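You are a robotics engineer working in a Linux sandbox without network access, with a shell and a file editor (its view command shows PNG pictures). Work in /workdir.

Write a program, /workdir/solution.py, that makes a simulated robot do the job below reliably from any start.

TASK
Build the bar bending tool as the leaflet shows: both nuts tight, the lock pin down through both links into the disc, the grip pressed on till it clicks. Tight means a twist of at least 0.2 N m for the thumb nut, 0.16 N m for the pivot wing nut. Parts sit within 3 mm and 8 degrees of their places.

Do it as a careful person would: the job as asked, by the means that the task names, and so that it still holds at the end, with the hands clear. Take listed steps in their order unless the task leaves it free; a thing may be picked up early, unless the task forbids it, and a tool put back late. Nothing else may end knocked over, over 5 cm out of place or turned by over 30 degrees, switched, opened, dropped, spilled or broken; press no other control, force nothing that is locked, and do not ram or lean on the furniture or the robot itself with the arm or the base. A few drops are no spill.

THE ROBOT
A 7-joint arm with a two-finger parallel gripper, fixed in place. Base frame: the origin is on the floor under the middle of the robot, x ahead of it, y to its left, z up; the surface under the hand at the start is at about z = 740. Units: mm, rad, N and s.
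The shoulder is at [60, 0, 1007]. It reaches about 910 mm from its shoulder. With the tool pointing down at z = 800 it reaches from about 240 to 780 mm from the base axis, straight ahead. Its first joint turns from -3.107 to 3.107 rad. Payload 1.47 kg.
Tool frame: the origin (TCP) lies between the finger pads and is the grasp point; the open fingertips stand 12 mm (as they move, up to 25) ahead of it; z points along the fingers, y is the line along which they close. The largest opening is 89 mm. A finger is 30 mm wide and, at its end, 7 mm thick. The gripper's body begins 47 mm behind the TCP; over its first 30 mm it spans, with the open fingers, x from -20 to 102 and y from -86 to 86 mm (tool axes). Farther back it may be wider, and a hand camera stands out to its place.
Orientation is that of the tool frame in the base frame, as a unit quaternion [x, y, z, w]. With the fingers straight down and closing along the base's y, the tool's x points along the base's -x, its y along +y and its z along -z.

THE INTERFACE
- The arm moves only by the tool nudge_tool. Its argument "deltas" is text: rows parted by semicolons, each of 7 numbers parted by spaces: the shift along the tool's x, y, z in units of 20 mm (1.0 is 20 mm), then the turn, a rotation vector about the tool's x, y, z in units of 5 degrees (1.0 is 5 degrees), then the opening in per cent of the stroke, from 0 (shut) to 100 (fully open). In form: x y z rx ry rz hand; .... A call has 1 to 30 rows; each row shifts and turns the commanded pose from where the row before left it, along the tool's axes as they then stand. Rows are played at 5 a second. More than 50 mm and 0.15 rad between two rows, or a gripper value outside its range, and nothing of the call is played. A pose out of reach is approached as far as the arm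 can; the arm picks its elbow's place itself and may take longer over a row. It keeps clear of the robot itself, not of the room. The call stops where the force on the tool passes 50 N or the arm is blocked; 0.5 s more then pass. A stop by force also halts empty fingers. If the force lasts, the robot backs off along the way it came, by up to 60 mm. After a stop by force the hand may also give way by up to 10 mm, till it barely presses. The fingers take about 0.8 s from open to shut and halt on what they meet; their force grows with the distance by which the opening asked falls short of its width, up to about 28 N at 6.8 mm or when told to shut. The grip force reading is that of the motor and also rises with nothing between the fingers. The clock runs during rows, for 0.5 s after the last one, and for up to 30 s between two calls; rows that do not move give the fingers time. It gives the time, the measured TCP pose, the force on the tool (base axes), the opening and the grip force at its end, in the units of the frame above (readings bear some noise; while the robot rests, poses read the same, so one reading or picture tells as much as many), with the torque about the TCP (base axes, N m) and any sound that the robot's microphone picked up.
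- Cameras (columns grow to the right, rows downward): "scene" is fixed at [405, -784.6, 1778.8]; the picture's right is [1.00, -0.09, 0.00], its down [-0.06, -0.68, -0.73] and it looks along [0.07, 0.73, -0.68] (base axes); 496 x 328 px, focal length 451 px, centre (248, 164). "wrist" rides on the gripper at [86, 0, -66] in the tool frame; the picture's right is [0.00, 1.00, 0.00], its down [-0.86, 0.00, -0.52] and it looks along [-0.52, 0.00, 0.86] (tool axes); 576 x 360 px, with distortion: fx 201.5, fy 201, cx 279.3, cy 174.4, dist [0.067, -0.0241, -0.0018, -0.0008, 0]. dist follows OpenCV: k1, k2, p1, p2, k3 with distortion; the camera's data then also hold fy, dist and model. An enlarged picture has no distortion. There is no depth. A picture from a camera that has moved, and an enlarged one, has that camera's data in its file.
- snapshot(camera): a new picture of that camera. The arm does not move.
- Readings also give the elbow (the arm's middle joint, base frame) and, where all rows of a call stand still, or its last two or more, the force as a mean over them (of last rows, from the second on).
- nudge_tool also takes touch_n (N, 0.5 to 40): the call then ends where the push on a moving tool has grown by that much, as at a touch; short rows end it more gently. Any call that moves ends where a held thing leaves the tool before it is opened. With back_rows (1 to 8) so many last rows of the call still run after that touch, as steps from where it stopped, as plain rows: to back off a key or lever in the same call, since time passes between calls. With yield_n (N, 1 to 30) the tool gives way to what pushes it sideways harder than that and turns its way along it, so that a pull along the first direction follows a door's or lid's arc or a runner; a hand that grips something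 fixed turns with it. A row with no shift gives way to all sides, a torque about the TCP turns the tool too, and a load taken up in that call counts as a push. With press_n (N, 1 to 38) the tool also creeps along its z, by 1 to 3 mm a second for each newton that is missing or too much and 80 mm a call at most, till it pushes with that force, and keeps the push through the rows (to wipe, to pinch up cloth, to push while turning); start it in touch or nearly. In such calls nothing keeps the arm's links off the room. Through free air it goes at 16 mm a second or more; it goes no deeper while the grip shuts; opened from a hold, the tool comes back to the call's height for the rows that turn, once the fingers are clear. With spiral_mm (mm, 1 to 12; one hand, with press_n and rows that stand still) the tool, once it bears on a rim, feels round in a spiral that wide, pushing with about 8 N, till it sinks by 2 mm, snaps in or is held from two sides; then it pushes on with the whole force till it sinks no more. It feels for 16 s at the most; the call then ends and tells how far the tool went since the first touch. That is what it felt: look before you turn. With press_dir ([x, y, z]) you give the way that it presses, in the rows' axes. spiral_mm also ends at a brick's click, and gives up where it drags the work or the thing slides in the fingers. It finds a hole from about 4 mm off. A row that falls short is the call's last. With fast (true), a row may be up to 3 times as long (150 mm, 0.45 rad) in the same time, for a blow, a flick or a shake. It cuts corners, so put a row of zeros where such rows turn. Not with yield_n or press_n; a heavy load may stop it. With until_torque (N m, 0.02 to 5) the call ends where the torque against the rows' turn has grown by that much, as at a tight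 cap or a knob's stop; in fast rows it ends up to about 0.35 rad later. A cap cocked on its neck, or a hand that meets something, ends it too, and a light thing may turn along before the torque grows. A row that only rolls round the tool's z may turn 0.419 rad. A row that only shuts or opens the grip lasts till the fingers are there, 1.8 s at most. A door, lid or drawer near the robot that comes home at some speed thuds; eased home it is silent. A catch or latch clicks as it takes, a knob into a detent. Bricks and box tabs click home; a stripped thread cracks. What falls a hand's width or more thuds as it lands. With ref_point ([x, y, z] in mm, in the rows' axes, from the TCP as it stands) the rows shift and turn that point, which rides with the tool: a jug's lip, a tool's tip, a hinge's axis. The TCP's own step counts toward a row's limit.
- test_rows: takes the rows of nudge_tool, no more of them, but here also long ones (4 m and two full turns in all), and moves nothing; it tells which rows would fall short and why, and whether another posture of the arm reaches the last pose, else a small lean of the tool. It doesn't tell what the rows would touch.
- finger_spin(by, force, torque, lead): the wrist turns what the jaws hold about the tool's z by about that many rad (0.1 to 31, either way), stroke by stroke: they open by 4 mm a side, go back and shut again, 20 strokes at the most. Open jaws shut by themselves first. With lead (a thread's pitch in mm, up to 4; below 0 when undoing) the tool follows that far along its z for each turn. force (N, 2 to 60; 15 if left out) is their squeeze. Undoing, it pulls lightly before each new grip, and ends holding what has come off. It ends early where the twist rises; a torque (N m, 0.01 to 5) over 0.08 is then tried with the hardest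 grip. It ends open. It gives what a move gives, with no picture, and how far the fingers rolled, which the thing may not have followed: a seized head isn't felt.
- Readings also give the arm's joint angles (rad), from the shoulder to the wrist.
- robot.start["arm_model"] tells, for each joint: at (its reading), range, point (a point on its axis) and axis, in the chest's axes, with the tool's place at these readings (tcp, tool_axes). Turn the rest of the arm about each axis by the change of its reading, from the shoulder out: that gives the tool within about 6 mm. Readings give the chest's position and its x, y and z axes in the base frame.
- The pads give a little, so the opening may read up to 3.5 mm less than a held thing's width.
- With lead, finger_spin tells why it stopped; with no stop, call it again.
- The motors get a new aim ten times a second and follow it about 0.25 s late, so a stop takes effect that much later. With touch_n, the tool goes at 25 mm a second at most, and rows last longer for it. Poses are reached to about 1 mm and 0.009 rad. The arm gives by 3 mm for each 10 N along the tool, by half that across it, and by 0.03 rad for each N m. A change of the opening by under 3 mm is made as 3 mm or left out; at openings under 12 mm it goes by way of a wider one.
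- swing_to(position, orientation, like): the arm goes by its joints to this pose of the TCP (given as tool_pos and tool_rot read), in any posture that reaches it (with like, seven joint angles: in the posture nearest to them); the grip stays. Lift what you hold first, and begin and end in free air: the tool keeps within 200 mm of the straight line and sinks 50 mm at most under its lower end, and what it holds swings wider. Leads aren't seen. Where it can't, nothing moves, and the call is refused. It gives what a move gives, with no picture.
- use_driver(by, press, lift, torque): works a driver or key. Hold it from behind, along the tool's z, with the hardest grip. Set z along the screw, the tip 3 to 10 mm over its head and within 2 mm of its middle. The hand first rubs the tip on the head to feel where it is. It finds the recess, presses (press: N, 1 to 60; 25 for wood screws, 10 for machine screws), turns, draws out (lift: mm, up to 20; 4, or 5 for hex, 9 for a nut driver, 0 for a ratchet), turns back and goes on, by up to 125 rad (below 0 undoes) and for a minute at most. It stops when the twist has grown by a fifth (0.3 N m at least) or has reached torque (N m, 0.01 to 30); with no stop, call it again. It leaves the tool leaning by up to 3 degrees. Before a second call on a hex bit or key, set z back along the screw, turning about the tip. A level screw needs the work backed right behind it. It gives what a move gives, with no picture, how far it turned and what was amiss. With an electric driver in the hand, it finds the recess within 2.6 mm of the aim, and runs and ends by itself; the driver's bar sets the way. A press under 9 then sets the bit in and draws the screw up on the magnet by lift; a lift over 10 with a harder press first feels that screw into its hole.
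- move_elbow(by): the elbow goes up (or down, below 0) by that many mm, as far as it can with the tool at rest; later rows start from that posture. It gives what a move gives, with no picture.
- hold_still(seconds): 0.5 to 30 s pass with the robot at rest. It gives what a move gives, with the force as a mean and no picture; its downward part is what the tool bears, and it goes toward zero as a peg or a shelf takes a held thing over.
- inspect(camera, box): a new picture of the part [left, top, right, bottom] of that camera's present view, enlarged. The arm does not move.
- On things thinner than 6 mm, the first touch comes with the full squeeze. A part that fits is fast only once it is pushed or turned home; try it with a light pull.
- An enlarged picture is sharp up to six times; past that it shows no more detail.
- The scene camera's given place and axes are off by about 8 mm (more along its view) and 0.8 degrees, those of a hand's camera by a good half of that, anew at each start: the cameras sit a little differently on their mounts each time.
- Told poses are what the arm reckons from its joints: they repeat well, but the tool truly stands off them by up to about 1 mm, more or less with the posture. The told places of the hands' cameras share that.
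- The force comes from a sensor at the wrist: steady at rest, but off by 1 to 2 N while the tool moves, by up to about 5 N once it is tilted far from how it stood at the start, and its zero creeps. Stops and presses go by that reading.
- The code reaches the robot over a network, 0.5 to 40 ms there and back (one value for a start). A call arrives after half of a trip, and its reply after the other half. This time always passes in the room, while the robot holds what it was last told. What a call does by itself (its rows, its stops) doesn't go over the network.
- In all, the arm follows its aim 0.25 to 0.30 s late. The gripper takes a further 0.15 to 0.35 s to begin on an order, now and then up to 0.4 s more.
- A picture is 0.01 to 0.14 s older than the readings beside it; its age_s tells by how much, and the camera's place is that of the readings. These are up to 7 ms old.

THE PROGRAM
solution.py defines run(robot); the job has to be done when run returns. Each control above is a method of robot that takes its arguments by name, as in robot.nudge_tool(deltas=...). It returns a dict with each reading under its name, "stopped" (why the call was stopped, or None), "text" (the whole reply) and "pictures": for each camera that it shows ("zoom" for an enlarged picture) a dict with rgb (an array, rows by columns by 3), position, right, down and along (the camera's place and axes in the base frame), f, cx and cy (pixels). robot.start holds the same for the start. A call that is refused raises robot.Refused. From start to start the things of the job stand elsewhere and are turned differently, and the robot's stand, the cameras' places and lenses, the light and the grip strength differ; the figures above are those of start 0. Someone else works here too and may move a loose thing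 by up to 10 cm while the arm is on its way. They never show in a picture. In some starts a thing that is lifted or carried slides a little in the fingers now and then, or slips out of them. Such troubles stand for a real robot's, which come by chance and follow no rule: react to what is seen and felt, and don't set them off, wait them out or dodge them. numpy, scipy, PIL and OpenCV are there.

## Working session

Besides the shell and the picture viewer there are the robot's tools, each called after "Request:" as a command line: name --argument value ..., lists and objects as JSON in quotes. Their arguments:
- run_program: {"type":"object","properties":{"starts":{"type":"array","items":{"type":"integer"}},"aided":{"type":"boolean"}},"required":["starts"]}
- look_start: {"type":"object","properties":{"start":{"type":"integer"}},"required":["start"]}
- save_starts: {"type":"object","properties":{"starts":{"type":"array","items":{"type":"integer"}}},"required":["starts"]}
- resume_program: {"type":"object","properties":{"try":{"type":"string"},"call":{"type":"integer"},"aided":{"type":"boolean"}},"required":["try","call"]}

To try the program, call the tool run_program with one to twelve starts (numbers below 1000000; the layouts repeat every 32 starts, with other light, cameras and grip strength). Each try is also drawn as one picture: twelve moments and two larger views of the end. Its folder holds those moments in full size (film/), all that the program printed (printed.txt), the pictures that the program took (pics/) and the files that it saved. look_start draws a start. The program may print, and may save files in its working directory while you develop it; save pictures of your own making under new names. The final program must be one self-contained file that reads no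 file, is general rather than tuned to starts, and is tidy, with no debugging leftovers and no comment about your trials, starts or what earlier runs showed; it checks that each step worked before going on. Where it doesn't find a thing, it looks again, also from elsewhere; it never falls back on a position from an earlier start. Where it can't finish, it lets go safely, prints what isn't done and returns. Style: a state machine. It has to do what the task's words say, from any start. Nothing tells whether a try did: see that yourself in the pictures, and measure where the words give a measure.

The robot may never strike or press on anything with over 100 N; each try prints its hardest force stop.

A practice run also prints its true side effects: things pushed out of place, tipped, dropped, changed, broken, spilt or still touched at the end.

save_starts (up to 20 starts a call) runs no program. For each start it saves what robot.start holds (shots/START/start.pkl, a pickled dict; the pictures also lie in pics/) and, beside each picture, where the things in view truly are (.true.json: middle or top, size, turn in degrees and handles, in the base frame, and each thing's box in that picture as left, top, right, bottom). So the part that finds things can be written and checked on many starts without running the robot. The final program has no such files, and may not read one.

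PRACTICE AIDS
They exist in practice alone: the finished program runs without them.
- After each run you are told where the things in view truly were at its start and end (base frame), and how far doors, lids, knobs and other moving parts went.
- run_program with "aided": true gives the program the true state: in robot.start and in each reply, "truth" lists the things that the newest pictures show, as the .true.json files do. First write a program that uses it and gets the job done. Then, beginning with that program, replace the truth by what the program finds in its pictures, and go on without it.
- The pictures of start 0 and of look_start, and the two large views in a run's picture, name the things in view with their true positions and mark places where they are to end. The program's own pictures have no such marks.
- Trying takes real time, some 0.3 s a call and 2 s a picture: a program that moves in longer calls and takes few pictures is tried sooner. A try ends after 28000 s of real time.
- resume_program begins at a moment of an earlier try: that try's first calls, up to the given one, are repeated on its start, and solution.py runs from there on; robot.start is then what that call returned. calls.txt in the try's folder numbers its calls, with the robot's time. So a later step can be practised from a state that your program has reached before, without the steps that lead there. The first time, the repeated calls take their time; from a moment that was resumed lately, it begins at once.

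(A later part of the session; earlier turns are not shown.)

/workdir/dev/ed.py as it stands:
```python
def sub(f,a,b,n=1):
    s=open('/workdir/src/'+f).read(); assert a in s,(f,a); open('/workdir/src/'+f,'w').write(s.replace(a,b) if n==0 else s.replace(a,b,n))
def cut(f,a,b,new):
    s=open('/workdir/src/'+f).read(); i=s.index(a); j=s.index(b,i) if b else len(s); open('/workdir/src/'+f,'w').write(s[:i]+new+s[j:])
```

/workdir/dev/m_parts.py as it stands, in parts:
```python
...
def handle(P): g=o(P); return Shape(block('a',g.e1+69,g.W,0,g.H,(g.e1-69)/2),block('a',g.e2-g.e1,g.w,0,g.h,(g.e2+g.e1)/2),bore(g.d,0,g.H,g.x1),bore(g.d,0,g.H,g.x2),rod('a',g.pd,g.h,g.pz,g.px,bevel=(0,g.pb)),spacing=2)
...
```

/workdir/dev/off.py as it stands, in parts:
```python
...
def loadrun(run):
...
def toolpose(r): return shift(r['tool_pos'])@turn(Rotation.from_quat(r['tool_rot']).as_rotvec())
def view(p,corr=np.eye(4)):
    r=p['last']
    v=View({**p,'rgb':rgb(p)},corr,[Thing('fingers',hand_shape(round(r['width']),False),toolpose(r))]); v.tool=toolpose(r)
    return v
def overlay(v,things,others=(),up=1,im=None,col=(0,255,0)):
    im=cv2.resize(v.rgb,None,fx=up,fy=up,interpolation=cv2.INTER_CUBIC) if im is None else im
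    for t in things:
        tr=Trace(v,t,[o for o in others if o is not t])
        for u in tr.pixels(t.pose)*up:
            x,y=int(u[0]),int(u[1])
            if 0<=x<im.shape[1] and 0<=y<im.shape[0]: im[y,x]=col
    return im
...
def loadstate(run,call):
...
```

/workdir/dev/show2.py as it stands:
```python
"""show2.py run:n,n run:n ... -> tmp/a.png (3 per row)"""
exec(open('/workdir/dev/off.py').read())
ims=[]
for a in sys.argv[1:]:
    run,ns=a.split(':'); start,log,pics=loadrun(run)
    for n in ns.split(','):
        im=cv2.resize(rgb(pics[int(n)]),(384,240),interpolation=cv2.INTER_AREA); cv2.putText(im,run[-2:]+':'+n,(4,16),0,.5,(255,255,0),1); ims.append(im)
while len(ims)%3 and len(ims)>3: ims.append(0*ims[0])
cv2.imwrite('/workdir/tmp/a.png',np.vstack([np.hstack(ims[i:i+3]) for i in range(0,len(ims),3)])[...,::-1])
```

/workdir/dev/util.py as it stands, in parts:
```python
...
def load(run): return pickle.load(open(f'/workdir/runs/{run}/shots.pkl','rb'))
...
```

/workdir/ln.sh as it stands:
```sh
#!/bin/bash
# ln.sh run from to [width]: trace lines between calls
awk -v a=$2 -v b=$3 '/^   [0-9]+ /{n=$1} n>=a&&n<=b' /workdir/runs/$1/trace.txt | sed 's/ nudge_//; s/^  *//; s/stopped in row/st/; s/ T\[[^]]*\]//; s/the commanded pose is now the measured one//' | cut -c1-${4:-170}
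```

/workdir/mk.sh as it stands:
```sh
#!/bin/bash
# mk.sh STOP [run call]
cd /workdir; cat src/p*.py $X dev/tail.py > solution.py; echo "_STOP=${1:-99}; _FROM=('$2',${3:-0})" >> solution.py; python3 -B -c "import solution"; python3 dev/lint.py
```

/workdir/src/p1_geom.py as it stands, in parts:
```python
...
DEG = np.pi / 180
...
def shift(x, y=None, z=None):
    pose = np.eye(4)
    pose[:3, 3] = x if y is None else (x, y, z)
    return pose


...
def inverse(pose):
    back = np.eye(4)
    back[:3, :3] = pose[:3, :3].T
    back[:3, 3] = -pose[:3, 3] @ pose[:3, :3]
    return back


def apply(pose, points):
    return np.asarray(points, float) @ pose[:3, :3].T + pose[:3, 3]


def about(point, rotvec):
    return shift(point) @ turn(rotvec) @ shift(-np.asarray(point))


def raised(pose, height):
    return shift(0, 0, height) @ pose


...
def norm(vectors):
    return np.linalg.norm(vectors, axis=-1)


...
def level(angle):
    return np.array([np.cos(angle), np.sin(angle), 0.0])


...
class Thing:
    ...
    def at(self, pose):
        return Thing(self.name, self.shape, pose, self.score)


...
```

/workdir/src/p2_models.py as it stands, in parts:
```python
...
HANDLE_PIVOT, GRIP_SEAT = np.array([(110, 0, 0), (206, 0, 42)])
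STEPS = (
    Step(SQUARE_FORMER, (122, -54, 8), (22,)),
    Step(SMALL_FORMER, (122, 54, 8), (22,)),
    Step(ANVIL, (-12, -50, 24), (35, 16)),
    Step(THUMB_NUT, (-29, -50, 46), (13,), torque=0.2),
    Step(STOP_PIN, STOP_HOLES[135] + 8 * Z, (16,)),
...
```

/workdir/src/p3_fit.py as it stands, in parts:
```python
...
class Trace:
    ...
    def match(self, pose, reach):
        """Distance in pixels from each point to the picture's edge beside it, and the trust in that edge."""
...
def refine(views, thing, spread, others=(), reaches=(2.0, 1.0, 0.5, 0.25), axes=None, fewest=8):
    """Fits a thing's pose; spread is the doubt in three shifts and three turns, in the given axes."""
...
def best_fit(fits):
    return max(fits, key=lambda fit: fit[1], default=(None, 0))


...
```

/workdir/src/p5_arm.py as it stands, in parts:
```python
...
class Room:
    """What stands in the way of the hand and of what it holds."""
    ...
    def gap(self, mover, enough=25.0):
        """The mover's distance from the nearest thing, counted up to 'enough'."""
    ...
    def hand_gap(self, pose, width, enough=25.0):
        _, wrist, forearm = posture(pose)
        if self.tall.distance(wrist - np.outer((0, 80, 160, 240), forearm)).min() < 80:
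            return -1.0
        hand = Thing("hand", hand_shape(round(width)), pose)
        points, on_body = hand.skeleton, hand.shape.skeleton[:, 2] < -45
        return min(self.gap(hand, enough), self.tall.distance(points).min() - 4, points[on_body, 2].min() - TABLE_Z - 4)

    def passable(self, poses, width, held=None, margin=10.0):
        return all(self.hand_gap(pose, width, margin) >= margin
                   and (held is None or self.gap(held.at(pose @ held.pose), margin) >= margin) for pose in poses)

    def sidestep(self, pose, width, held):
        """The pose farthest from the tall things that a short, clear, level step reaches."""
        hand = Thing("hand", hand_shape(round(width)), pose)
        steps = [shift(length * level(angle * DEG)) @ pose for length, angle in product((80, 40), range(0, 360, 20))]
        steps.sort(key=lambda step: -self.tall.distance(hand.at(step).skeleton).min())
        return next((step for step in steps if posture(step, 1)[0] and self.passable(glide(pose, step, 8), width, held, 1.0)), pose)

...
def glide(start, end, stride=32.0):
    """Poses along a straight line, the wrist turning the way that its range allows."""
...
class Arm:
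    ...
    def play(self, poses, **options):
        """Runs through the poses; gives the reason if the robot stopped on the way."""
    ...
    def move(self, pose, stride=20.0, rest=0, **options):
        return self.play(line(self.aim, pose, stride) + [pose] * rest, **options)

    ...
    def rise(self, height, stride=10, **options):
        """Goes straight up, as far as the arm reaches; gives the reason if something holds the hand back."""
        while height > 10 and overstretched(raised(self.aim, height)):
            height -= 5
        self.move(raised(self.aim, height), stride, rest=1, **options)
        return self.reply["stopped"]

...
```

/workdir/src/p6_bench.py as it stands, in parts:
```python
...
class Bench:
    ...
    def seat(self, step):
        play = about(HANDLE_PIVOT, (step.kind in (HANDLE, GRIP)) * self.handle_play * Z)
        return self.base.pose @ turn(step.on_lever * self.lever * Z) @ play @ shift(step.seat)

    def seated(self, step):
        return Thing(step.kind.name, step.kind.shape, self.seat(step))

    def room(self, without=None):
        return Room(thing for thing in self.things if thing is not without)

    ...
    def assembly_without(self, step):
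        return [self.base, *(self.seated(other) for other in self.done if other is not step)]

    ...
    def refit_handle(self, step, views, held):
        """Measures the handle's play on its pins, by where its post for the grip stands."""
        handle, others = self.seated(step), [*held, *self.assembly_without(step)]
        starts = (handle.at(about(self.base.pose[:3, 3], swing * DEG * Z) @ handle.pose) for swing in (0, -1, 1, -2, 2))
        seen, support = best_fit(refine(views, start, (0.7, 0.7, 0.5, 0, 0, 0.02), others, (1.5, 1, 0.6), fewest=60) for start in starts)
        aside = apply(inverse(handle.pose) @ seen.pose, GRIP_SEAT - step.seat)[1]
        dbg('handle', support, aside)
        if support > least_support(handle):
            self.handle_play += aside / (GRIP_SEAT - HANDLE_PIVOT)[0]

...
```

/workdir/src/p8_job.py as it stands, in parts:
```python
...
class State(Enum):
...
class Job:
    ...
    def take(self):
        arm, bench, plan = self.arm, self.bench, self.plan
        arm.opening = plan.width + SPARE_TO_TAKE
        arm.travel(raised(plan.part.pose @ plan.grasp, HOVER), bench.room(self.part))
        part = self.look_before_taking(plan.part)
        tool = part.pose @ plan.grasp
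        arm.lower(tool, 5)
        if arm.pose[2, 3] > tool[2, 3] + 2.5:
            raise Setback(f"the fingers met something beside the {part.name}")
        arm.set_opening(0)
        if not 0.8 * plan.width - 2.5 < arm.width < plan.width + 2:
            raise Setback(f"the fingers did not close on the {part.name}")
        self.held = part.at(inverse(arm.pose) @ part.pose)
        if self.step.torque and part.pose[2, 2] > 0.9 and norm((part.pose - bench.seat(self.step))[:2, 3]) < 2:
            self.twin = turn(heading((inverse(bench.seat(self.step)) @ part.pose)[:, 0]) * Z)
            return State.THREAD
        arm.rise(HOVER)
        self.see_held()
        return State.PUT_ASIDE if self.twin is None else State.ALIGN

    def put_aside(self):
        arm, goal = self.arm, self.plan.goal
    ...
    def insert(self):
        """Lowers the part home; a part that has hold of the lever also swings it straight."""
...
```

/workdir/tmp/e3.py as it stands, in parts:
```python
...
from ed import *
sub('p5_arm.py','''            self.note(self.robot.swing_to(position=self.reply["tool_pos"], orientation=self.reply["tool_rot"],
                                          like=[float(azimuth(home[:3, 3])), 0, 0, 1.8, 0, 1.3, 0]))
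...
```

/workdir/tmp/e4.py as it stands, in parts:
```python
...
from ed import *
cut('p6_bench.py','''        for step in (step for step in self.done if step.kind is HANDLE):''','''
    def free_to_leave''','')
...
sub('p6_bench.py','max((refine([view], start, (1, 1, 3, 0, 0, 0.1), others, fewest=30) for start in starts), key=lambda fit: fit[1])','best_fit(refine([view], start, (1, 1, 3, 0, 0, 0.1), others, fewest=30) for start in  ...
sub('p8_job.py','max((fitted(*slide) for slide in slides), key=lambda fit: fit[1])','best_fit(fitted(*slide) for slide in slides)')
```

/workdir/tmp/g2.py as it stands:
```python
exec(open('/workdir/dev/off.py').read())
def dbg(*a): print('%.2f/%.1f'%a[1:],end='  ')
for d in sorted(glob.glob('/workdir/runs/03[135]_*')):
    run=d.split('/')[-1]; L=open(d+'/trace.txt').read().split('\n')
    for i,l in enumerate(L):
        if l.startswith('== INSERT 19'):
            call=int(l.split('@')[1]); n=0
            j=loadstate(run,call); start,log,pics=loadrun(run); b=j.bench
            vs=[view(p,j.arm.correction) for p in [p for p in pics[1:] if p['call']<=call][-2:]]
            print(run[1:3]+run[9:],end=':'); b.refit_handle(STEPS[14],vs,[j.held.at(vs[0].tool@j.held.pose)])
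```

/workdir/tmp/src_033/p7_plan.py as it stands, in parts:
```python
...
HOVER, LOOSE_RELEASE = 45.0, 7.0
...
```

```bash
cd /workdir && cat src/p4_see.py; cat dev/lint.py
```

```text
# ---------------------------------------------------------------- colours and blobs

def colour_masks(view):
    """Sorts the pixels by their colour, judged against that of the bench top."""
    logs = np.log(cv2.GaussianBlur(view.rgb.astype(np.float32), (0, 0), 1.2) + 6)
    tones = np.stack([logs[..., 0] - logs[..., 1], logs[..., 1] - logs[..., 2], logs.max(-1)], -1)
    woody = ((tones > (0.05, 0.0, 4.2)) & (tones < (0.45, 0.5, 5.55))).all(-1)
    bench = np.median(tones[woody], 0) if woody.mean() > 0.05 else np.array([0.2, 0.17, 5.2])
    red, yellow, light = np.moveaxis(tones - bench, -1, 0)
    tests = {"red": (red > 0.25) & (yellow < 0.7 * red),
             "brass": (yellow > 0.3) & (red > -0.3),
             "green": (red < -0.42) & (yellow > -0.17),
             "blue": (red < -0.42) & (yellow < -0.17),
             "black": light < -0.85,
             "steel": (red + yellow < -0.13) | (red < -0.12)}
    masks, free = {}, np.ones(red.shape, bool)
    for name, test in tests.items():
        masks[name], free = test & free, free & ~test
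    masks["bench"] = free | masks["steel"] & spread_smoothly(view, red + yellow, free)
    masks["white"] = (red < -0.07) & (light > -0.15) & ~masks["blue"]
    masks["grey"] = (free | masks["steel"]) & (red > -0.32)
    return masks


def disc(radius):
    return cv2.getStructuringElement(cv2.MORPH_ELLIPSE, (2 * round(radius) + 1,) * 2)


def spread_smoothly(view, tint, mask):
    """The wide regions without an edge of light or tint that belong in good part to the mask; this takes in its glare."""
    even = (np.hypot(*map(norm, view.slopes)) < 4) & (np.hypot(*np.gradient(cv2.GaussianBlur(tint, (0, 0), 2))) < 0.02)
    smooth = cv2.erode(even.astype(np.uint8), disc(3))
    labels = cv2.connectedComponents(smooth)[1]
    sizes, shared = np.bincount(labels.ravel()), np.bincount(labels.ravel(), mask.ravel())
    return cv2.dilate(smooth * ((shared > 0.15 * sizes) & (sizes > 2000))[labels], disc(5)) > 0


def find_pattern(view, centre, reach, z, pattern, plausible=lambda pose: True):
    """Level poses near the centre at which pattern(x, y), weights for some colours, agrees with the view; the best first."""
    cell, masks = 4.0, colour_masks(view)
    span, own = np.arange(-reach - 250, reach + 251, cell), np.arange(-248, 249, cell)
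    ground = np.stack([*np.meshgrid(span + centre[0], span + centre[1]), np.full((len(span),) * 2, z)], -1)
    plans = {name: sample(mask.astype(np.float32), view.pixels(ground)) for name, mask in masks.items()}
    (x, y), finds = np.meshgrid(own, own), []
    for angle in np.arange(0, 360, 4) * DEG:
        weights = pattern(x * np.cos(angle) + y * np.sin(angle), y * np.cos(angle) - x * np.sin(angle))
        score = sum(cv2.matchTemplate(plans[name], weight.astype(np.float32), cv2.TM_CCORR) / weight[weight > 0].sum()
                    for name, weight in weights.items()) / len(weights)
        row, column = np.add(np.unravel_index(score.argmax(), score.shape), len(own) // 2)
        finds.append((score.max(), shift(*ground[row, column, :2], TABLE_Z) @ turn(angle * Z)))
    scores = np.array([score * plausible(pose) for score, pose in finds])
    peaks = scores >= np.max([np.roll(scores, steps) for steps in range(-4, 5)], 0)
    return [finds[k][1] for k in np.argsort(-scores) if peaks[k] and scores[k] > max(0.2, 0.6 * scores.max())][:4]


def base_pattern(x, y):
    disc, plate, around = np.hypot(x, y) < 75, (abs(x - 52) < 137) & (abs(y) < 78), (abs(x - 52) < 165) & (abs(y) < 105)
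    return {"blue": 1.5 * disc - 0.5 * around, "brass": 1.5 * (plate & ~disc) - 0.5 * around}


def leaflet_pattern(x, y):
    sheet, around = (abs(x) < 212) & (abs(y - 20) < 20), (abs(x) < 245) & (abs(y + 10) < 30)
    return {"white": 1.0 * sheet - (around & ~sheet), "bench": 1.0 * (around & ~sheet) - sheet}


def rack_pattern(x, y):
    return {"black": 2.0 * ((abs(x) < 124) & (abs(y) < 20)) - ((abs(x) < 144) & (abs(y) < 40))}


def silhouette(view, things, grow=0.0):
    mask = np.zeros(view.rgb.shape[:2], np.uint8)
    for thing in things:
        for prism in thing.shape.solids:
            points = apply(thing.pose, prism.hull)
            points = points[(points - view.eye) @ view.pose[:3, 2] > 10]
            if len(points):
                cv2.fillConvexPoly(mask, cv2.convexHull(view.pixels(points).astype(np.int32)), 1)
    return cv2.dilate(mask, disc(grow)).astype(bool)


class Blob:
    """A patch of a picture that no known thing explains."""

    def __init__(self, view, mask, masks, hidden):
        self.view, self.mask = view, mask
        self.pixels = np.argwhere(mask)[:, ::-1] + 0.5
        ground = view.at_height(self.pixels, TABLE_Z + 15)
        axes = np.linalg.eigh(np.cov(ground.T))[1]
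        low, high = (ground @ axes).min(0), (ground @ axes).max(0)
        self.middle, self.size, self.heading = axes @ (low + high) / 2, np.sort((high - low)[1:]), heading(axes[:, 2])
        self.ground = ground
        self.mark = Thing("unknown thing", Shape(block("black", *self.size[::-1], 0, 30)),
                          shift(*self.middle[:2], TABLE_Z) @ turn(self.heading * Z))
        self.colours = {name for name in ("red", "brass", "green") if masks[name][mask].mean() > 0.17} or {"steel", "black"}
        self.whole = view.holds(self.pixels).all() and not (mask & hidden).any()

    def share_under(self, things):
        return silhouette(self.view, things, 2.5 * self.view.scale(self.middle))[self.mask].mean()


def blobs_in(view, masks, odd, scale):
    """The patches of a mask that lie on the bench top and could be parts, the largest first."""
    top = cv2.morphologyEx(masks["bench"].astype(np.uint8), cv2.MORPH_OPEN, disc(8 * scale))
    if not top.any():
        return []
    cv2.fillConvexPoly(top, cv2.convexHull(cv2.findNonZero(top)), 1)
    odd = cv2.erode(top, disc(3 * scale)) & odd & ~silhouette(view, view.blinds, 8)
    odd = cv2.morphologyEx(cv2.morphologyEx(odd, cv2.MORPH_OPEN, disc(1.2 * scale)), cv2.MORPH_CLOSE, disc(2 * scale))
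    count, labels = cv2.connectedComponents(cv2.dilate(odd, disc(2.5 * scale)))
    patches = sorted(((labels == k) & (odd > 0) for k in range(1, count)), key=np.sum, reverse=True)
    hidden = silhouette(view, view.blinds, 11)
    blobs = [Blob(view, patch, masks, hidden) for patch in patches if patch.sum() > 50 * scale ** 2]
    return [blob for blob in blobs if 7 < blob.size[0] < 130 and blob.size[1] < 230]


def find_blobs(view, known):
    """The patches beside the known things that have not the bench top's colour."""
    masks, scale = colour_masks(view), view.scale(view.at_height(view.size / 2, TABLE_Z))
    return blobs_in(view, masks, ~masks["bench"] & ~silhouette(view, known, 4 * scale), scale)


def guesses(blob, kind):
    """Poses in which a part of this kind, resting on the bench top, might show as the blob; each with its chance."""
    for rank, rest in enumerate(kind.rests):
        length, width, height = np.ptp(apply(rest, kind.shape.skeleton), axis=0)
        plan, standing = np.sort([length, width]), abs(rest[2, 2]) > 0.99
        shares = np.array([[0.55], [0.95]]) if plan[1] < 100 else np.array([[0.2], [0.55]])
        low, high = blob.view.at_height(blob.view.pixels(blob.middle), TABLE_Z + shares * height)
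        smear = 2.5 * norm((high - low)[:2])
        if (blob.size > 1.15 * plan + smear + 6).any() or (blob.size < 0.75 * plan - 14).any():
            continue
        chance = 0.85 if rank or kind is STOP_PIN else 1.0
        if standing and not kind.folds:
            angles = [0.0]
        elif plan[1] < 45:
            angles = np.arange(0, 360 / (kind.folds if standing else 1 + kind.flips), 22.5) * DEG
        else:
            angles = blob.heading + (width > length) * np.pi / 2 + np.add.outer((0, np.pi), np.arange(-18, 19, 9) / plan[1])
        for angle, centre in product(np.ravel(angles), (low, high) if smear > 8 else ((low + high) / 2,)):
            yield chance, Thing(kind.name, kind.shape, shift(*centre[:2], TABLE_Z) @ turn(angle * Z) @ rest)


def edge_lines(view, thing, others, width):
    """A mask of the thing's visible edges, drawn that many mm wide."""
    trace, lines = Trace(view, thing, others), np.zeros(view.rgb.shape[:2], np.uint8)
    half = 0.65 * thing.shape.spacing * trace.scale * trace.normals[:, None, ::-1] * ((1, -1), (-1, 1))
    cv2.polylines(lines, (trace.pixels(thing.pose)[:, None] + half).astype(np.int32), False, 1, round(3 + width * trace.scale))
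    return lines.astype(bool)


def edges_explained(view, part, others):
    """The share of the picture's sharp edges on the part that are edges of the part."""
    weights = view.ridges * silhouette(view, [part], 3 * view.scale(part.middle))
    return weights[edge_lines(view, part, others, 0.6)].sum() / (weights.sum() + 1)


def likeliest(rivals, views, others):
    """Of parts with their chances, the one that the views bear out best."""
    fitted = []
    for chance, part in rivals:
        part, support = refine(views, part, on_the_level(2, part), others, (2, 1.2, 0.6, 0.35))
        part.score = chance * np.sqrt(support * np.mean([edges_explained(view, part, others) for view in views]))
        fitted.append((chance, part))
    best = max((part for _, part in fitted), key=lambda part: part.score)
    dbg('  ' * (len(views) == 1) + 'seen', best.middle.round(), [f'{p.name}/{p.pose[2, 2]:.0f}/{heading(p.pose[:3, 2]) / DEG:.0f} {p.score:.2f}' for _, p in sorted(fitted, key=lambda p: -p[1].score)[:4]])
    return replace(best, views=tuple(views), rivals=tuple(fitted))


def identify(blob, close_view, kinds, others):
    """The part that explains the blob best, given each kind's chance; None if no kind comes into question."""
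    rough, distinct = [], []
    for kind in kinds:
        for chance, part in guesses(blob, kind) if kind.colour in blob.colours else ():
            part, support = refine([blob.view], part, on_the_level(6, part), others, (4, 2, 1))
            rough.append((kinds[kind] * chance * blob.share_under([part]) ** 2, support, part))
    for chance, _, part in sorted(rough, key=lambda trial: -trial[0] * trial[1]):
        if not any(part.name == other.name and norm(part.skeleton - other.skeleton).max() < 3 for _, other in distinct):
            distinct.append((chance, part))
    return replace(likeliest(distinct[:6], [close_view], others), blob=blob) if distinct else None


# ---------------------------------------------------------------- parts that have fallen on other things

class Relief:
    """The heights of the things round a point, one to the millimetre."""
    TIPS = np.array([UPRIGHT] + [turn(angle * DEG * level(way * 45 * DEG)) for angle in (1.5, 4.5) for way in range(8)])

    def __init__(self, things, point):
        self.corner, self.map = point[:2] - 250, np.full((500, 500), TABLE_Z, np.float32)
        hulls = [apply(thing.pose, prism.hull) for thing in things if thing.shape is not LEAFLET for prism in thing.shape.solids]
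        for hull in sorted(hulls, key=lambda hull: hull[:, 2].max()):
            cv2.fillConvexPoly(self.map, cv2.convexHull((hull[:, :2] - self.corner).astype(np.int32)), hull[:, 2].max())

    def heights(self, points):
        cells = np.clip(points[..., :2] - self.corner, 0, 499).astype(int)
        return self.map[cells[..., 1], cells[..., 0]]

    def settled(self, part):
        """The part let down on what is under it, and tipped for as long as its middle sinks."""
        points, pose = part.shape.skeleton, shift(-part.middle) @ part.pose
        for _ in range(15):
            trials = self.TIPS @ pose
            placed = points @ trials[:, :3, :3].transpose(0, 2, 1) + trials[:, None, :3, 3]
            heights = (self.heights(placed + part.middle) - placed[..., 2]).max(1)
            best = heights.argmin() if heights.min() < heights[0] - 0.15 else 0
            pose = trials[best]
            if not best:
                break
        return part.at(shift(*part.middle[:2], heights[best]) @ pose)


def find_strays(view, known, kind):
    """The patches, on the known things too, whose colour or edges might be those of a fallen part of this kind."""
    masks, scale = colour_masks(view), view.scale(view.at_height(view.size / 2, TABLE_Z))
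    prisms = [(replace(prism, colour=prism.colour or "steel"), thing.pose) for thing in known for prism in thing.shape.prisms]
    solids = [Thing(prism.colour, Shape(prism), pose) for prism, pose in prisms]
    painted = np.full(view.rgb.shape[:2], "bench", "U6")
    for solid in sorted(solids, key=lambda solid: apply(solid.pose, solid.shape.solids[0].hull)[:, 2].max()):
        painted[silhouette(view, [solid])] = solid.name

    def clear_of(*colours):
        return cv2.dilate(np.isin(painted, ("white", "steel", *colours)).astype(np.uint8), disc(2.5 * scale)) == 0

    odd = masks[kind.colour] & clear_of(kind.colour, *{"brass": ["yellow"], "steel": ["blue", "black"]}.get(kind.colour, []))
    if kind.colour == "steel":
        odd = odd & ~masks["bench"] | masks["grey"] & clear_of("bench", "black")
    if kind.colour in ("steel", "brass"):
        edges = (view.ridges > 0.5) & clear_of() & ~silhouette(view, view.blinds, 8)
        for thing in known:
            edges &= ~edge_lines(view, thing, [other for other in known if other is not thing], 2.5)
        odd = cv2.morphologyEx((odd | edges).astype(np.uint8), cv2.MORPH_CLOSE, disc(4 * scale))
    return blobs_in(view, masks, cv2.morphologyEx(odd.astype(np.uint8), cv2.MORPH_OPEN, disc(3.2 * scale)), scale)


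def tumbles(blob, kind, relief):
    """Poses in which a fallen part of this kind would cover the blob best."""
    view, centre, trials = blob.view, blob.view.pixels(blob.middle), []
    grounds = {ground for ground in TABLE_Z + np.array([0, 8, 20, 32, 46, 64])
               if (relief.heights(view.at_height(blob.pixels, ground + 8)) > ground - 5).mean() > 0.05}
    for rest, ground in product(kind.rests, grounds):
        folds = kind.folds if abs(rest[2, 2]) > 0.99 else 1 + kind.flips
        for angle in np.arange(0, 2 * np.pi / folds, 7 / kind.shape.radius) if folds else [0.0]:
            part = Thing(kind.name, kind.shape, raised(turn(angle * Z) @ rest, ground))
            height = part.middle[2]
            outline = silhouette(view, [part.at(shift(view.at_height(centre, height) - part.middle) @ part.pose)])
            x, y, width, depth = cv2.boundingRect(np.r_[np.argwhere(outline)[:, ::-1], [centre]].astype(np.int32))
            overlap = cv2.filter2D(blob.mask.astype(np.float32), -1, outline[y:y + depth, x:x + width].astype(np.float32),
                                   anchor=(int(centre[0]) - x, int(centre[1]) - y), borderType=cv2.BORDER_CONSTANT)
            stride = int(4 * view.scale(blob.middle)) + 1
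            overlap = overlap[::stride, ::stride] / np.sqrt(outline.sum())
            for cell in np.argwhere(overlap > 0.85 * overlap.max()):
                trials.append((overlap[tuple(cell)], part, view.at_height(stride * cell[::-1] + 0.5, height)))
    trials.sort(key=lambda trial: -trial[0])
    return [relief.settled(part.at(shift(place - part.middle) @ part.pose)) for _, part, place in trials[:400]]


def make_out(blob, views, kind, others):
    """The pose, in any lie and at any height, in which the views bear out a part of this kind best."""
    def support(part):
        return np.concatenate([Trace(view, part, ()).match(part.pose, 2)[1] for view in views] + [np.zeros(10)]).mean()

    def best_fits(parts):
        parts = sorted(parts, key=support, reverse=True)
        for keep, spread, reaches in ((40, 3, (3, 2, 1)), (8, 2, (2, 1.2, 0.6, 0.35))):
            fits = (refine(views, part, np.repeat([spread, spread / 30], 3), others, reaches, fewest=fewest) for part in parts[:keep])
            parts = [replace(part, score=score + 0.05 * min(bodies.distance(part.skeleton).min() + 2, 0)) for part, score in fits]
            parts.sort(key=lambda part: -part.score)
        return parts

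    def jostled(part):
        offset = dice.normal(0, 2, 3) + dice.normal(0, 10) * unit(views[0].eye - part.middle)
        return part.at(shift(offset) @ about(part.middle, dice.normal(0, 5 / kind.shape.radius, 3)) @ part.pose)

    starts, bodies, dice = tumbles(blob, kind, Relief(others, blob.middle)), Bodies(others), np.random.default_rng(0)
    fewest = 0.7 * sum(len(contour(starts[0], view.eye)[0]) for view in views)
    parts = best_fits(starts)
    best = parts[0]
    for _ in range(3):
        if views[1:] and best.score < 0.58:
            parts = sorted(parts + best_fits([jostled(part) for part in parts[:4] * 75]), key=lambda part: -part.score)
            best = parts[0] if parts[0].score > 0.58 else best
    dbg('made out', kind.name, best.score, best.middle, best.pose[2, :3])
    return replace(best, blob=blob, views=tuple(views), rivals=((1.0, best),))
import ast,builtins,sys,re
src=open('/workdir/solution.py').read(); t=ast.parse(src)
defined=set(dir(builtins))|{'__file__'}; attrs=set()
for n in ast.walk(t):
    if isinstance(n,(ast.FunctionDef,ast.ClassDef)): defined.add(n.name); attrs.add(n.name)
    elif isinstance(n,ast.Name) and isinstance(n.ctx,ast.Store): defined.add(n.id); attrs.add(n.id)
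    elif isinstance(n,ast.arg): defined.add(n.arg)
    elif isinstance(n,ast.alias): defined.add((n.asname or n.name).split('.')[0])
    elif isinstance(n,ast.ExceptHandler) and n.name: defined.add(n.name)
    elif isinstance(n,ast.Attribute) and isinstance(n.ctx,ast.Store): attrs.add(n.attr)
import symtable
def walk(s,top):
    for y in s.get_symbols():
        if y.is_global() and y.is_referenced() and y.get_name() not in top and y.get_name() not in dir(builtins): print('UNDEF',s.get_name(),y.get_name())
    for c in s.get_children(): walk(c,top)
st=symtable.symtable(src,'s','exec'); walk(st,{y.get_name() for y in st.get_symbols() if y.is_assigned() or y.is_imported() or y.is_namespace()})
for n in ast.walk(t):
    if isinstance(n,ast.Attribute):
        o=ast.unparse(n.value)
        if o in('self','arm','bench','step','plan','self.arm','self.bench','self.step','self.plan','State','room','kind','step.kind','part','view','blob') and n.attr not in attrs: print('ATTR',n.lineno,o,n.attr)
```

```bash
cd /workdir; cat > tmp/g3.py <<'E'
exec(open('/workdir/dev/off.py').read())
ims=[]
for run,call in (('035_start79',627),('035_start79',662)):
    j=loadstate(run,call); start,log,pics=loadrun(run); b=j.bench
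    vs=[view(p,j.arm.correction) for p in [p for p in pics[1:] if p['call']<=call][-2:]]
    held=j.held.at(vs[0].tool@j.held.pose); print(b.lever/DEG,b.handle_play/DEG,b.seat(STEPS[19])[:3,3])
    step=STEPS[14]; handle, others = b.seated(step), [held, *b.assembly_without(step)]
    fits=[refine(vs, handle.at(about(b.base.pose[:3, 3], swing * DEG * Z) @ handle.pose), (0.7, 0.7, 0.5, 0, 0, 0.02), others, (1.5, 1, 0.6), fewest=60) for swing in (0,-1,1,-2,2)]
    for f in fits: print('%.2f'%f[1],apply(inverse(handle.pose) @ f[0].pose, GRIP_SEAT - step.seat))
    im=overlay(vs[1],[handle],others,up=2,col=(0,255,255)); im=overlay(vs[1],[best_fit(fits)[0]],others,up=2,im=im); ims.append(im[100:560,0:760])
cv2.imwrite('/workdir/tmp/a.png',np.hstack(ims)[...,::-1])
E
python3 tmp/g3.py;  ./ln.sh 035_start79 575 600 120 | grep -v '^[0-9]' | grep -v "^lever [-0-9.]* 0.[012]"
```

```text
0.2066917751521417 -0.43822661682126746 [ 146.5  -521.15  782.  ]
0.31 [110.82  -0.55   9.82]
0.48 [110.81  -6.06   9.77]
0.28 [111.17   4.06   9.9 ]
0.68 [110.85  -9.32   9.84]
0.22 [110.6    8.14   9.82]
-1.2116360298065922 -0.43822661682126746 [ 142.14 -517.5   782.  ]
0.75 [110.96   0.03   9.72]
0.66 [110.98  -0.08   9.79]
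0.74 [110.92   0.19   9.65]
0.32 [110.93  -6.24   9.8 ]
0.24 [110.7    8.65   9.78]
== CHECK 17 wing nut @575
check 0.55 [-0.08 -0.39  0.66] -1.00
== CHOOSE 18 lock pin @576
seen [ 113. -346.  747.] ['lock pin/0/0 0.59', 'lock pin/0/-4 0.43', 'lock pin/0/3 0.21', 'lock pin/0/-4 0.19']
second 0.59
plan True 9.95 [-17.61   0.    81.35] [ 0.87  0.   -0.5 ]
== TAKE 18 lock pin @578
hover 0.57 [ 0.44 -0.44  0.  ]
in hand 0.75 [-0.22  0.01  0.02] [ 0.14 -0.42 -0.24]
== ALIGN 18 lock pin @584
in hand 0.76 [-0.65  0.23  0.25] [ 0.06 -0.1  -0.12]
base 0.75 [0.1  0.93] 0.04
lever 0.00 0.76 0.13 [114, 258]
== INSERT 18 lock pin @589
insert 0 [-0.25  0.18  0.2 ]
insert 0 [-0.45  0.28  0.9 ]
== CHECK 18 lock pin @593
check 0.66 [-0.73  0.16  0.15] 0.00
base 0.70 [-0.08 -1.18] 0.02
lever 0.00 0.66 0.21 [599]
audit 18 0.86 0.81 [-0.47  0.94  0.09]
audit 7 0.75 0.90 [0.39 0.09 0.01]
audit 6 0.67 0.91 [0.39 0.7  0.22]
audit 1 0.60 1.00 [-0.41 -0.03 -0.02]
audit 0 0.90 1.00 [ 0.12 -0.45 -0.01]
== CHOOSE 19 grip @596
seen [ 135. -560.  753.] ['grip/0/91 0.65', 'grip/0/-89 0.52', 'large former/0/2 0.13', 'large former/0/-178 0.13']
second 0.65
plan False 2.86 [-17.96   0.    37.44] [0.97 0.   0.26]
== TAKE 19 grip @598
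hover 0.53 [0.09 0.53 0.  ]
```

View /workdir/tmp/a.png

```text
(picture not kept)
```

```bash
cd /workdir && ./ln.sh 035_start79 596 612 130 | grep '^[0-9]* t'; cat > tmp/g4.py <<'E'
exec(open('/workdir/dev/off.py').read())
run='035_start79'; start,log,pics=loadrun(run)
for c in range(597,622):
    n,k,r=log[c-1]
    if 'tool_pos' not in r: continue
    j=loadstate(run,c-1); b=j.bench; room=Room(b.assembly)
    print(c,'%.1f'%room.hand_gap(toolpose(r),r['width']),end=' | ')
E
python3 tmp/g4.py; python3 dev/show2.py 035_start79:188,189,190,191
```

```text
597 t1090.0 n9  p[137.4,-582.5,910.9] F[-0.5,0.6,0.2] w0.0/22.6 j7 -0.08 
599 t1112.2 n9  p[134.4,-553.5,816.2] F[0.0,0.2,0.3] w36.0/0.1 j7 -0.014 
601 t1115.9 n15 {touch_n: 5} p[135.2,-553.2,770.4] F[0.0,0.3,0.3] w36.0/0.0 j7 -0.024 
602 t1117.0 n1  p[135.1,-553.3,770.5] F[-0.2,0.5,0.6] w23.6/27.5 j7 -0.023 
603 t1118.8 n6  p[132.3,-549.9,805.2] F[-3.7,-3.3,-24.6] w23.6/27.9 j7 -0.017 
605 t1125.6 n20  p[23.3,-527.0,817.6] F[-0.1,0.4,0.4] w23.6/28.1 j7 -0.937 
606 t1126.6 n2  p[23.4,-523.6,815.9] F[-0.1,0.4,0.1] w23.6/27.8 j7 -0.935 
608 t1132.9 n22 {touch_n: 4} p[24.4,-524.4,771.3] F[0.0,0.2,0.9] w23.6/28.1 j7 -0.887 st 18 TOUCH
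609 t1133.9 n1  p[24.4,-524.4,771.2] F[0.2,0.4,0.6] w32.5/0.0 j7 -0.887 
610 t1136.1 n8  p[23.8,-524.4,831.0] F[-0.1,0.5,0.5] w32.5/0.2 j7 -0.913 
611 t1139.7 n15  p[30.2,-459.4,1047.4] F[-0.6,0.9,0.0] w0.0/23.2 j7 0.077 
597 25.0 | 599 7.0 | 601 5.4 | 602 3.4 | 603 0.8 | 605 25.0 | 606 25.0 | 608 25.0 | 609 25.0 | 610 25.0 | 611 25.0 | 614 25.0 | 616 25.0 | 618 18.5 | 619 18.7 | 620 25.0 | 
```

View /workdir/tmp/a.png

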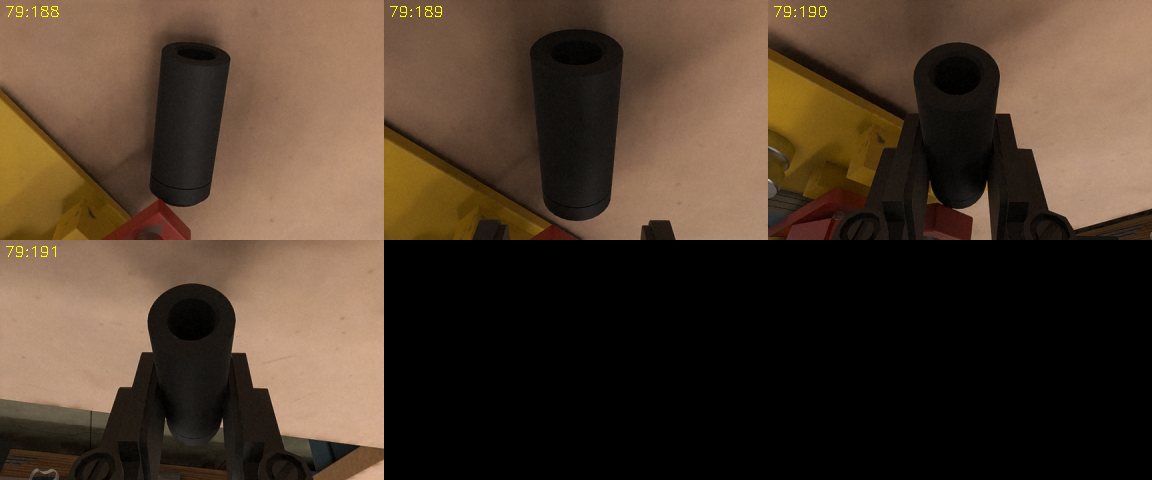

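```bash
cd /workdir && cat > tmp/e5.py <<'E'
import sys; sys.path.insert(0,'/workdir/dev')
from ed import *
sub('p5_arm.py','''    def sidestep(self''','''    def way_out(self, pose, width, held):
        """For a part taken from under something, the pose to which it is drawn before it is lifted; else None."""
        def clear_above(start):
            return all(self.gap(held.at(raised(start, height) @ held.pose), 3) >= 3 for height in range(6, 61, 6))

        low = raised(pose, 3)
        if clear_above(low) or self.gap(held.at(low @ held.pose)) < 0:
            return None
        steps = (shift(length * level(angle * DEG)) @ low for length, angle in product((10, 20, 35, 50), range(0, 360, 30)))
        return next((step for step in steps if clear_above(step)
                     and self.passable(glide(low, step, 5) + glide(step, raised(step, 60), 15), width, held, 0.5)), None)

    def sidestep(self''')
sub('p8_job.py','''            return State.THREAD
        arm.rise(HOVER)
''','''            return State.THREAD
        drawn_out = bench.room().way_out(arm.aim, arm.width, self.held)
        if drawn_out is not None:
            arm.move(drawn_out, 5)
        arm.rise(HOVER)
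''')
sub('p6_bench.py','(1.5, 1, 0.6), fewest=60) for start in starts)','(1.5, 1, 0.6), fewest=35) for start in starts)')
E
python3 tmp/e5.py; ./mk.sh; cat > tmp/w.py <<'E'
exec(open('/workdir/dev/off.py').read())
n=0; t=0
for d in sorted(glob.glob('/workdir/runs/0[23][013579]_*')):
    run=d.split('/')[-1]
    if run<'027': continue
    L=open(d+'/trace.txt').read().split('\n')
    for l in L:
        if l.startswith('== TAKE'):
            call=int(l.split('@')[1]); j=loadstate(run,call); p=j.plan; b=j.bench
            b.loose=[q for q in b.loose if norm(q.middle-j.part.middle)>0.01]
            t0=time.time(); tool=p.part.pose@p.grasp; room=b.room(); o=room.way_out(tool,p.width,p.part.at(inverse(p.grasp))); n+=1; t=max(t,time.time()-t0)
            if o is not None: print(run,call,p.part.name,(o-tool)[:3,3],apply(inverse(b.base.pose),p.part.middle),np.array([room.gap(p.part.at(raised(p.part.pose,h))) for h in range(0,50,8)]).round(1))
print(n,t)
E
python3 tmp/w.py; python3 tmp/g2.py
```

```text
027_start6 438 lever link [20.  0.  3.] [270.88 -35.89   4.  ] [15.7 15.7  8.  -0.  -4.  -5.8 -5.8]
029_start14 176 wing nut [-8.66  5.    3.  ] [409.69 -83.57  10.76] [-0.6  1.5  4.5  4.5  4.5  4.5  4.5]
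029_start7 98 wing nut [-8.66  5.    3.  ] [-226.14 -141.79    8.38] [ 2.8  2.8  2.8  5.3 10.7 17.5 25. ]
031_start38 522 lever link [ 30.31 -17.5    3.  ] [261.92 -58.51   4.  ] [ 6.6  6.6  7.9 -0.  -4.  -2.3 -2.3]
031_start47 592 grip [-20.   0.   3.] [241.69  19.33  12.74] [ 6.5 -1.4 -4.9 -3.7 -4.6 -1.8  0.6]
031_start48 566 lock pin [8.66 5.   3.  ] [-209.12   91.33    7.38] [ 0.3  0.3  2.9  8.8 11.4 11.4 11.3]
033_start79 624 grip [-20.   0.   3.] [241.19  19.23  12.74] [ 6.4 -1.3 -4.9 -4.1 -4.6 -1.3  1.7]
035_start70 434 lever link [35.  0.  3.] [263.61 -37.36   4.  ] [ 8.7  8.7  8.  -0.  -4.  -3.9 -3.7]
035_start79 598 grip [-17.32 -10.     3.  ] [241.37  19.63  12.74] [ 6.4 -1.6 -4.9 -3.7 -4.6 -1.9  1. ]
1191 0.04291653633117676
3135:0.89/0.1  3136:0.78/-0.6  3137:0.76/0.2  3138:0.81/1.3  3141:0.83/-0.9  3142:0.79/0.1  3147:0.82/4.5  3148:0.76/2.0  3149:0.78/-0.0  3150:0.85/0.0  3332:0.82/-0.2  3344:0.80/1.0  3351:0.89/-0.2  3364:0.82/-0.1  3366:0.79/0.4  3368:0.85/0.0  3371:0.84/-0.9  3374:0.60/-0.4  3377:0.75/0.1  3379:0.69/-0.4  3380:0.77/-0.0  3552:0.77/0.1  3565:0.86/-0.2  3567:0.85/0.1  3569:0.82/0.5  3570:0.86/-0.8  3572:0.76/-0.4  3573:0.74/-0.0  3575:0.90/-0.4  3576:0.81/0.4  3577:0.75/0.7  3578:0.86/-0.8  3579:0.68/-9.3  3579:0.75/0.0  
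```

```bash
cd /workdir && cat > tmp/e6.py <<'E'
import sys; sys.path.insert(0,'/workdir/dev')
from ed import *
cut('p5_arm.py','''    def way_out(self''','''    def sidestep(self''','''    def way_out(self, pose, width, held):
        """Poses that draw a part just taken out from under whatever overhangs it; none if it can be lifted as it is."""
        def clear_above(start):
            return all(self.gap(held.at(raised(start, height) @ held.pose), 3) >= 3 for height in range(6, 61, 6))

        low = raised(pose, 3)
        if not clear_above(low) and self.gap(held.at(low @ held.pose)) > 0:
            for length, angle in product((10, 20, 35, 50), range(0, 360, 30)):
                way = [low, *glide(low, shift(length * level(angle * DEG)) @ low, 5)]
                if clear_above(way[-1]) and self.passable(way + glide(way[-1], raised(way[-1], 60), 15), width, held, 0.5):
                    return way
        return []

''')
sub('p8_job.py','''        drawn_out = bench.room().way_out(arm.aim, arm.width, self.held)
        if drawn_out is not None:
            arm.move(drawn_out, 5)
''','''        arm.play(bench.room().way_out(arm.aim, arm.width, self.held))
''')
E
python3 tmp/e6.py; ./mk.sh; sed -i 's/if o is not None: print(run,call,p.part.name,(o-tool)/if o: print(run,call,p.part.name,(o[-1]-tool)/' tmp/w.py; python3 tmp/w.py | cut -c1-70; cat > tmp/f.py <<'E'
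import glob,re,numpy as np,sys
for d in sorted(glob.glob('/workdir/runs/'+sys.argv[1]+'_*')):
    st=''; out=[]
    for l in open(d+'/trace.txt'):
        if l.startswith('=='): w=l.split(); st=w[1]+w[2]
        m=re.match(r'   (\d+) t.* F\[([^\]]*)\] T\[([^\]]*)\]',l)
        if m:
            F=np.array(eval(m[2])); 
            if (np.linalg.norm(F)>6.5 and 'press_n' not in l and not st.startswith(('TIGHT','PRESS','STRAI'))) or np.linalg.norm(F)>25 and 'press_n' not in l: out.append(f'{st}@{m[1]}{F.round().astype(int).tolist()}'.replace(' ',''))
    if out: print(d[-11:],*out[:8],len(out))
E
python3 tmp/f.py '03[0135]'
```

```text
027_start6 438 lever link [20.  0.  3.] [270.88 -35.89   4.  ] [15.7 1
029_start14 176 wing nut [-8.66  5.    3.  ] [409.69 -83.57  10.76] [-
029_start7 98 wing nut [-8.66  5.    3.  ] [-226.14 -141.79    8.38] [
031_start38 522 lever link [ 30.31 -17.5    3.  ] [261.92 -58.51   4. 
031_start47 592 grip [-20.   0.   3.] [241.69  19.33  12.74] [ 6.5 -1.
033_start79 624 grip [-20.   0.   3.] [241.19  19.23  12.74] [ 6.4 -1.
035_start70 434 lever link [35.  0.  3.] [263.61 -37.36   4.  ] [ 8.7 
035_start79 598 grip [-17.32 -10.     3.  ] [241.37  19.63  12.74] [ 6
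1191 0.08256649971008301
031_start47 TAKE19@597[-3,-6,-27] 1
031_start50 INSERT12@370[1,-3,6] 1
033_start79 TAKE19@629[-2,2,-28] 1
035_start79 TAKE19@603[-4,-3,-25] 1
```

```bash
cd /workdir && cat > tmp/f2.py <<'E'
import glob,re,numpy as np,sys,pickle
for d in sorted(glob.glob('/workdir/runs/'+sys.argv[1]+'_*')):
    st=pickle.load(open(d+'/states.pkl','rb')); last=None; out=[]
    for c in sorted(st):
        b=st[c][2]
        if not b.get('base') or b['base'][0]!='thing' or not b['done'][1]: continue
        cur=(b['lever'][1]*57.3,b['base'][3][:2,3],b.get('handle_play',(0,0))[1]*57.3)
        if last is not None:
            tag=f"{len(b['done'][1])}{name[:2]}@{c}"
            if abs(cur[0]-last[0])>1.2 and cur[0]!=0: out.append(f'{tag}:L{cur[0]:.1f}')
            if np.linalg.norm(cur[1]-last[1])>2.5: out.append(f'{tag}:B{np.linalg.norm(cur[1]-last[1]):.1f}')
            if abs(cur[2]-last[2])>1.5 and cur[2]!=0: out.append(f'{tag}:H{cur[2]:.1f}')
        last=cur; name=st[c][3]
    g=[l.strip()[3:] for l in open(d+'/trace.txt') if l.startswith('!! gone')]
    if out or g: print(d[-11:],*out[:8],*g)
E
python3 tmp/f2.py '03[0135]'; for p in 030 031 033 035; do cat runs/${p}_*/trace.txt | grep '^!!' ; done | sed -E 's/the (square former|small former|anvil block|thumb nut|plain stop pin|stop roller|lever link|large former|shouldered pin|pressure roller|lever handle|thrust washer|wing nut|lock pin|grip)/X/; s/row [0-9]+//' | cut -c1-100 | sort | uniq -c | sort -rn
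```

```text
030_start39 9CH@297:L-1.7
031_start36 18AL@596:B3.7 19CH@603:B3.3 19AL@635:B3.2 20CH@659:B3.4
031_start41 20CH@656:H-1.5
031_start48 16CH@448:H1.2
033_start52 9CH@303:L1.8
035_start79 19AL@662:L-1.2
     24 !! SET_UP the hand did not get to its place (out of reach)
     14 !! INSERT X does not go home
     13 !! TAKE X slipped out of the fingers
     12 !! SET_UP the base was not found
     10 !! TAKE X is not where it was
      9 !! ALIGN the hand did not get to its place (stopped in : the held thing left the tool)
      5 !! CHOOSE a second look does not show X
      2 !! ALIGN there is no clear way for the hand
      2 !! ALIGN the hand did not get to its place (out of reach)
      1 !! TAKE the fingers met something beside X
      1 !! TAKE the fingers did not close on X
      1 !! CHOOSE the hand did not get to its place (out of reach)
      1 !! ALIGN the hand did not get to its place (stopped in : the held thing left the tool; the commanded
```

```bash
cd /workdir && ./mk.sh; cp -r src tmp/src_036
```

```text
(no output)
```

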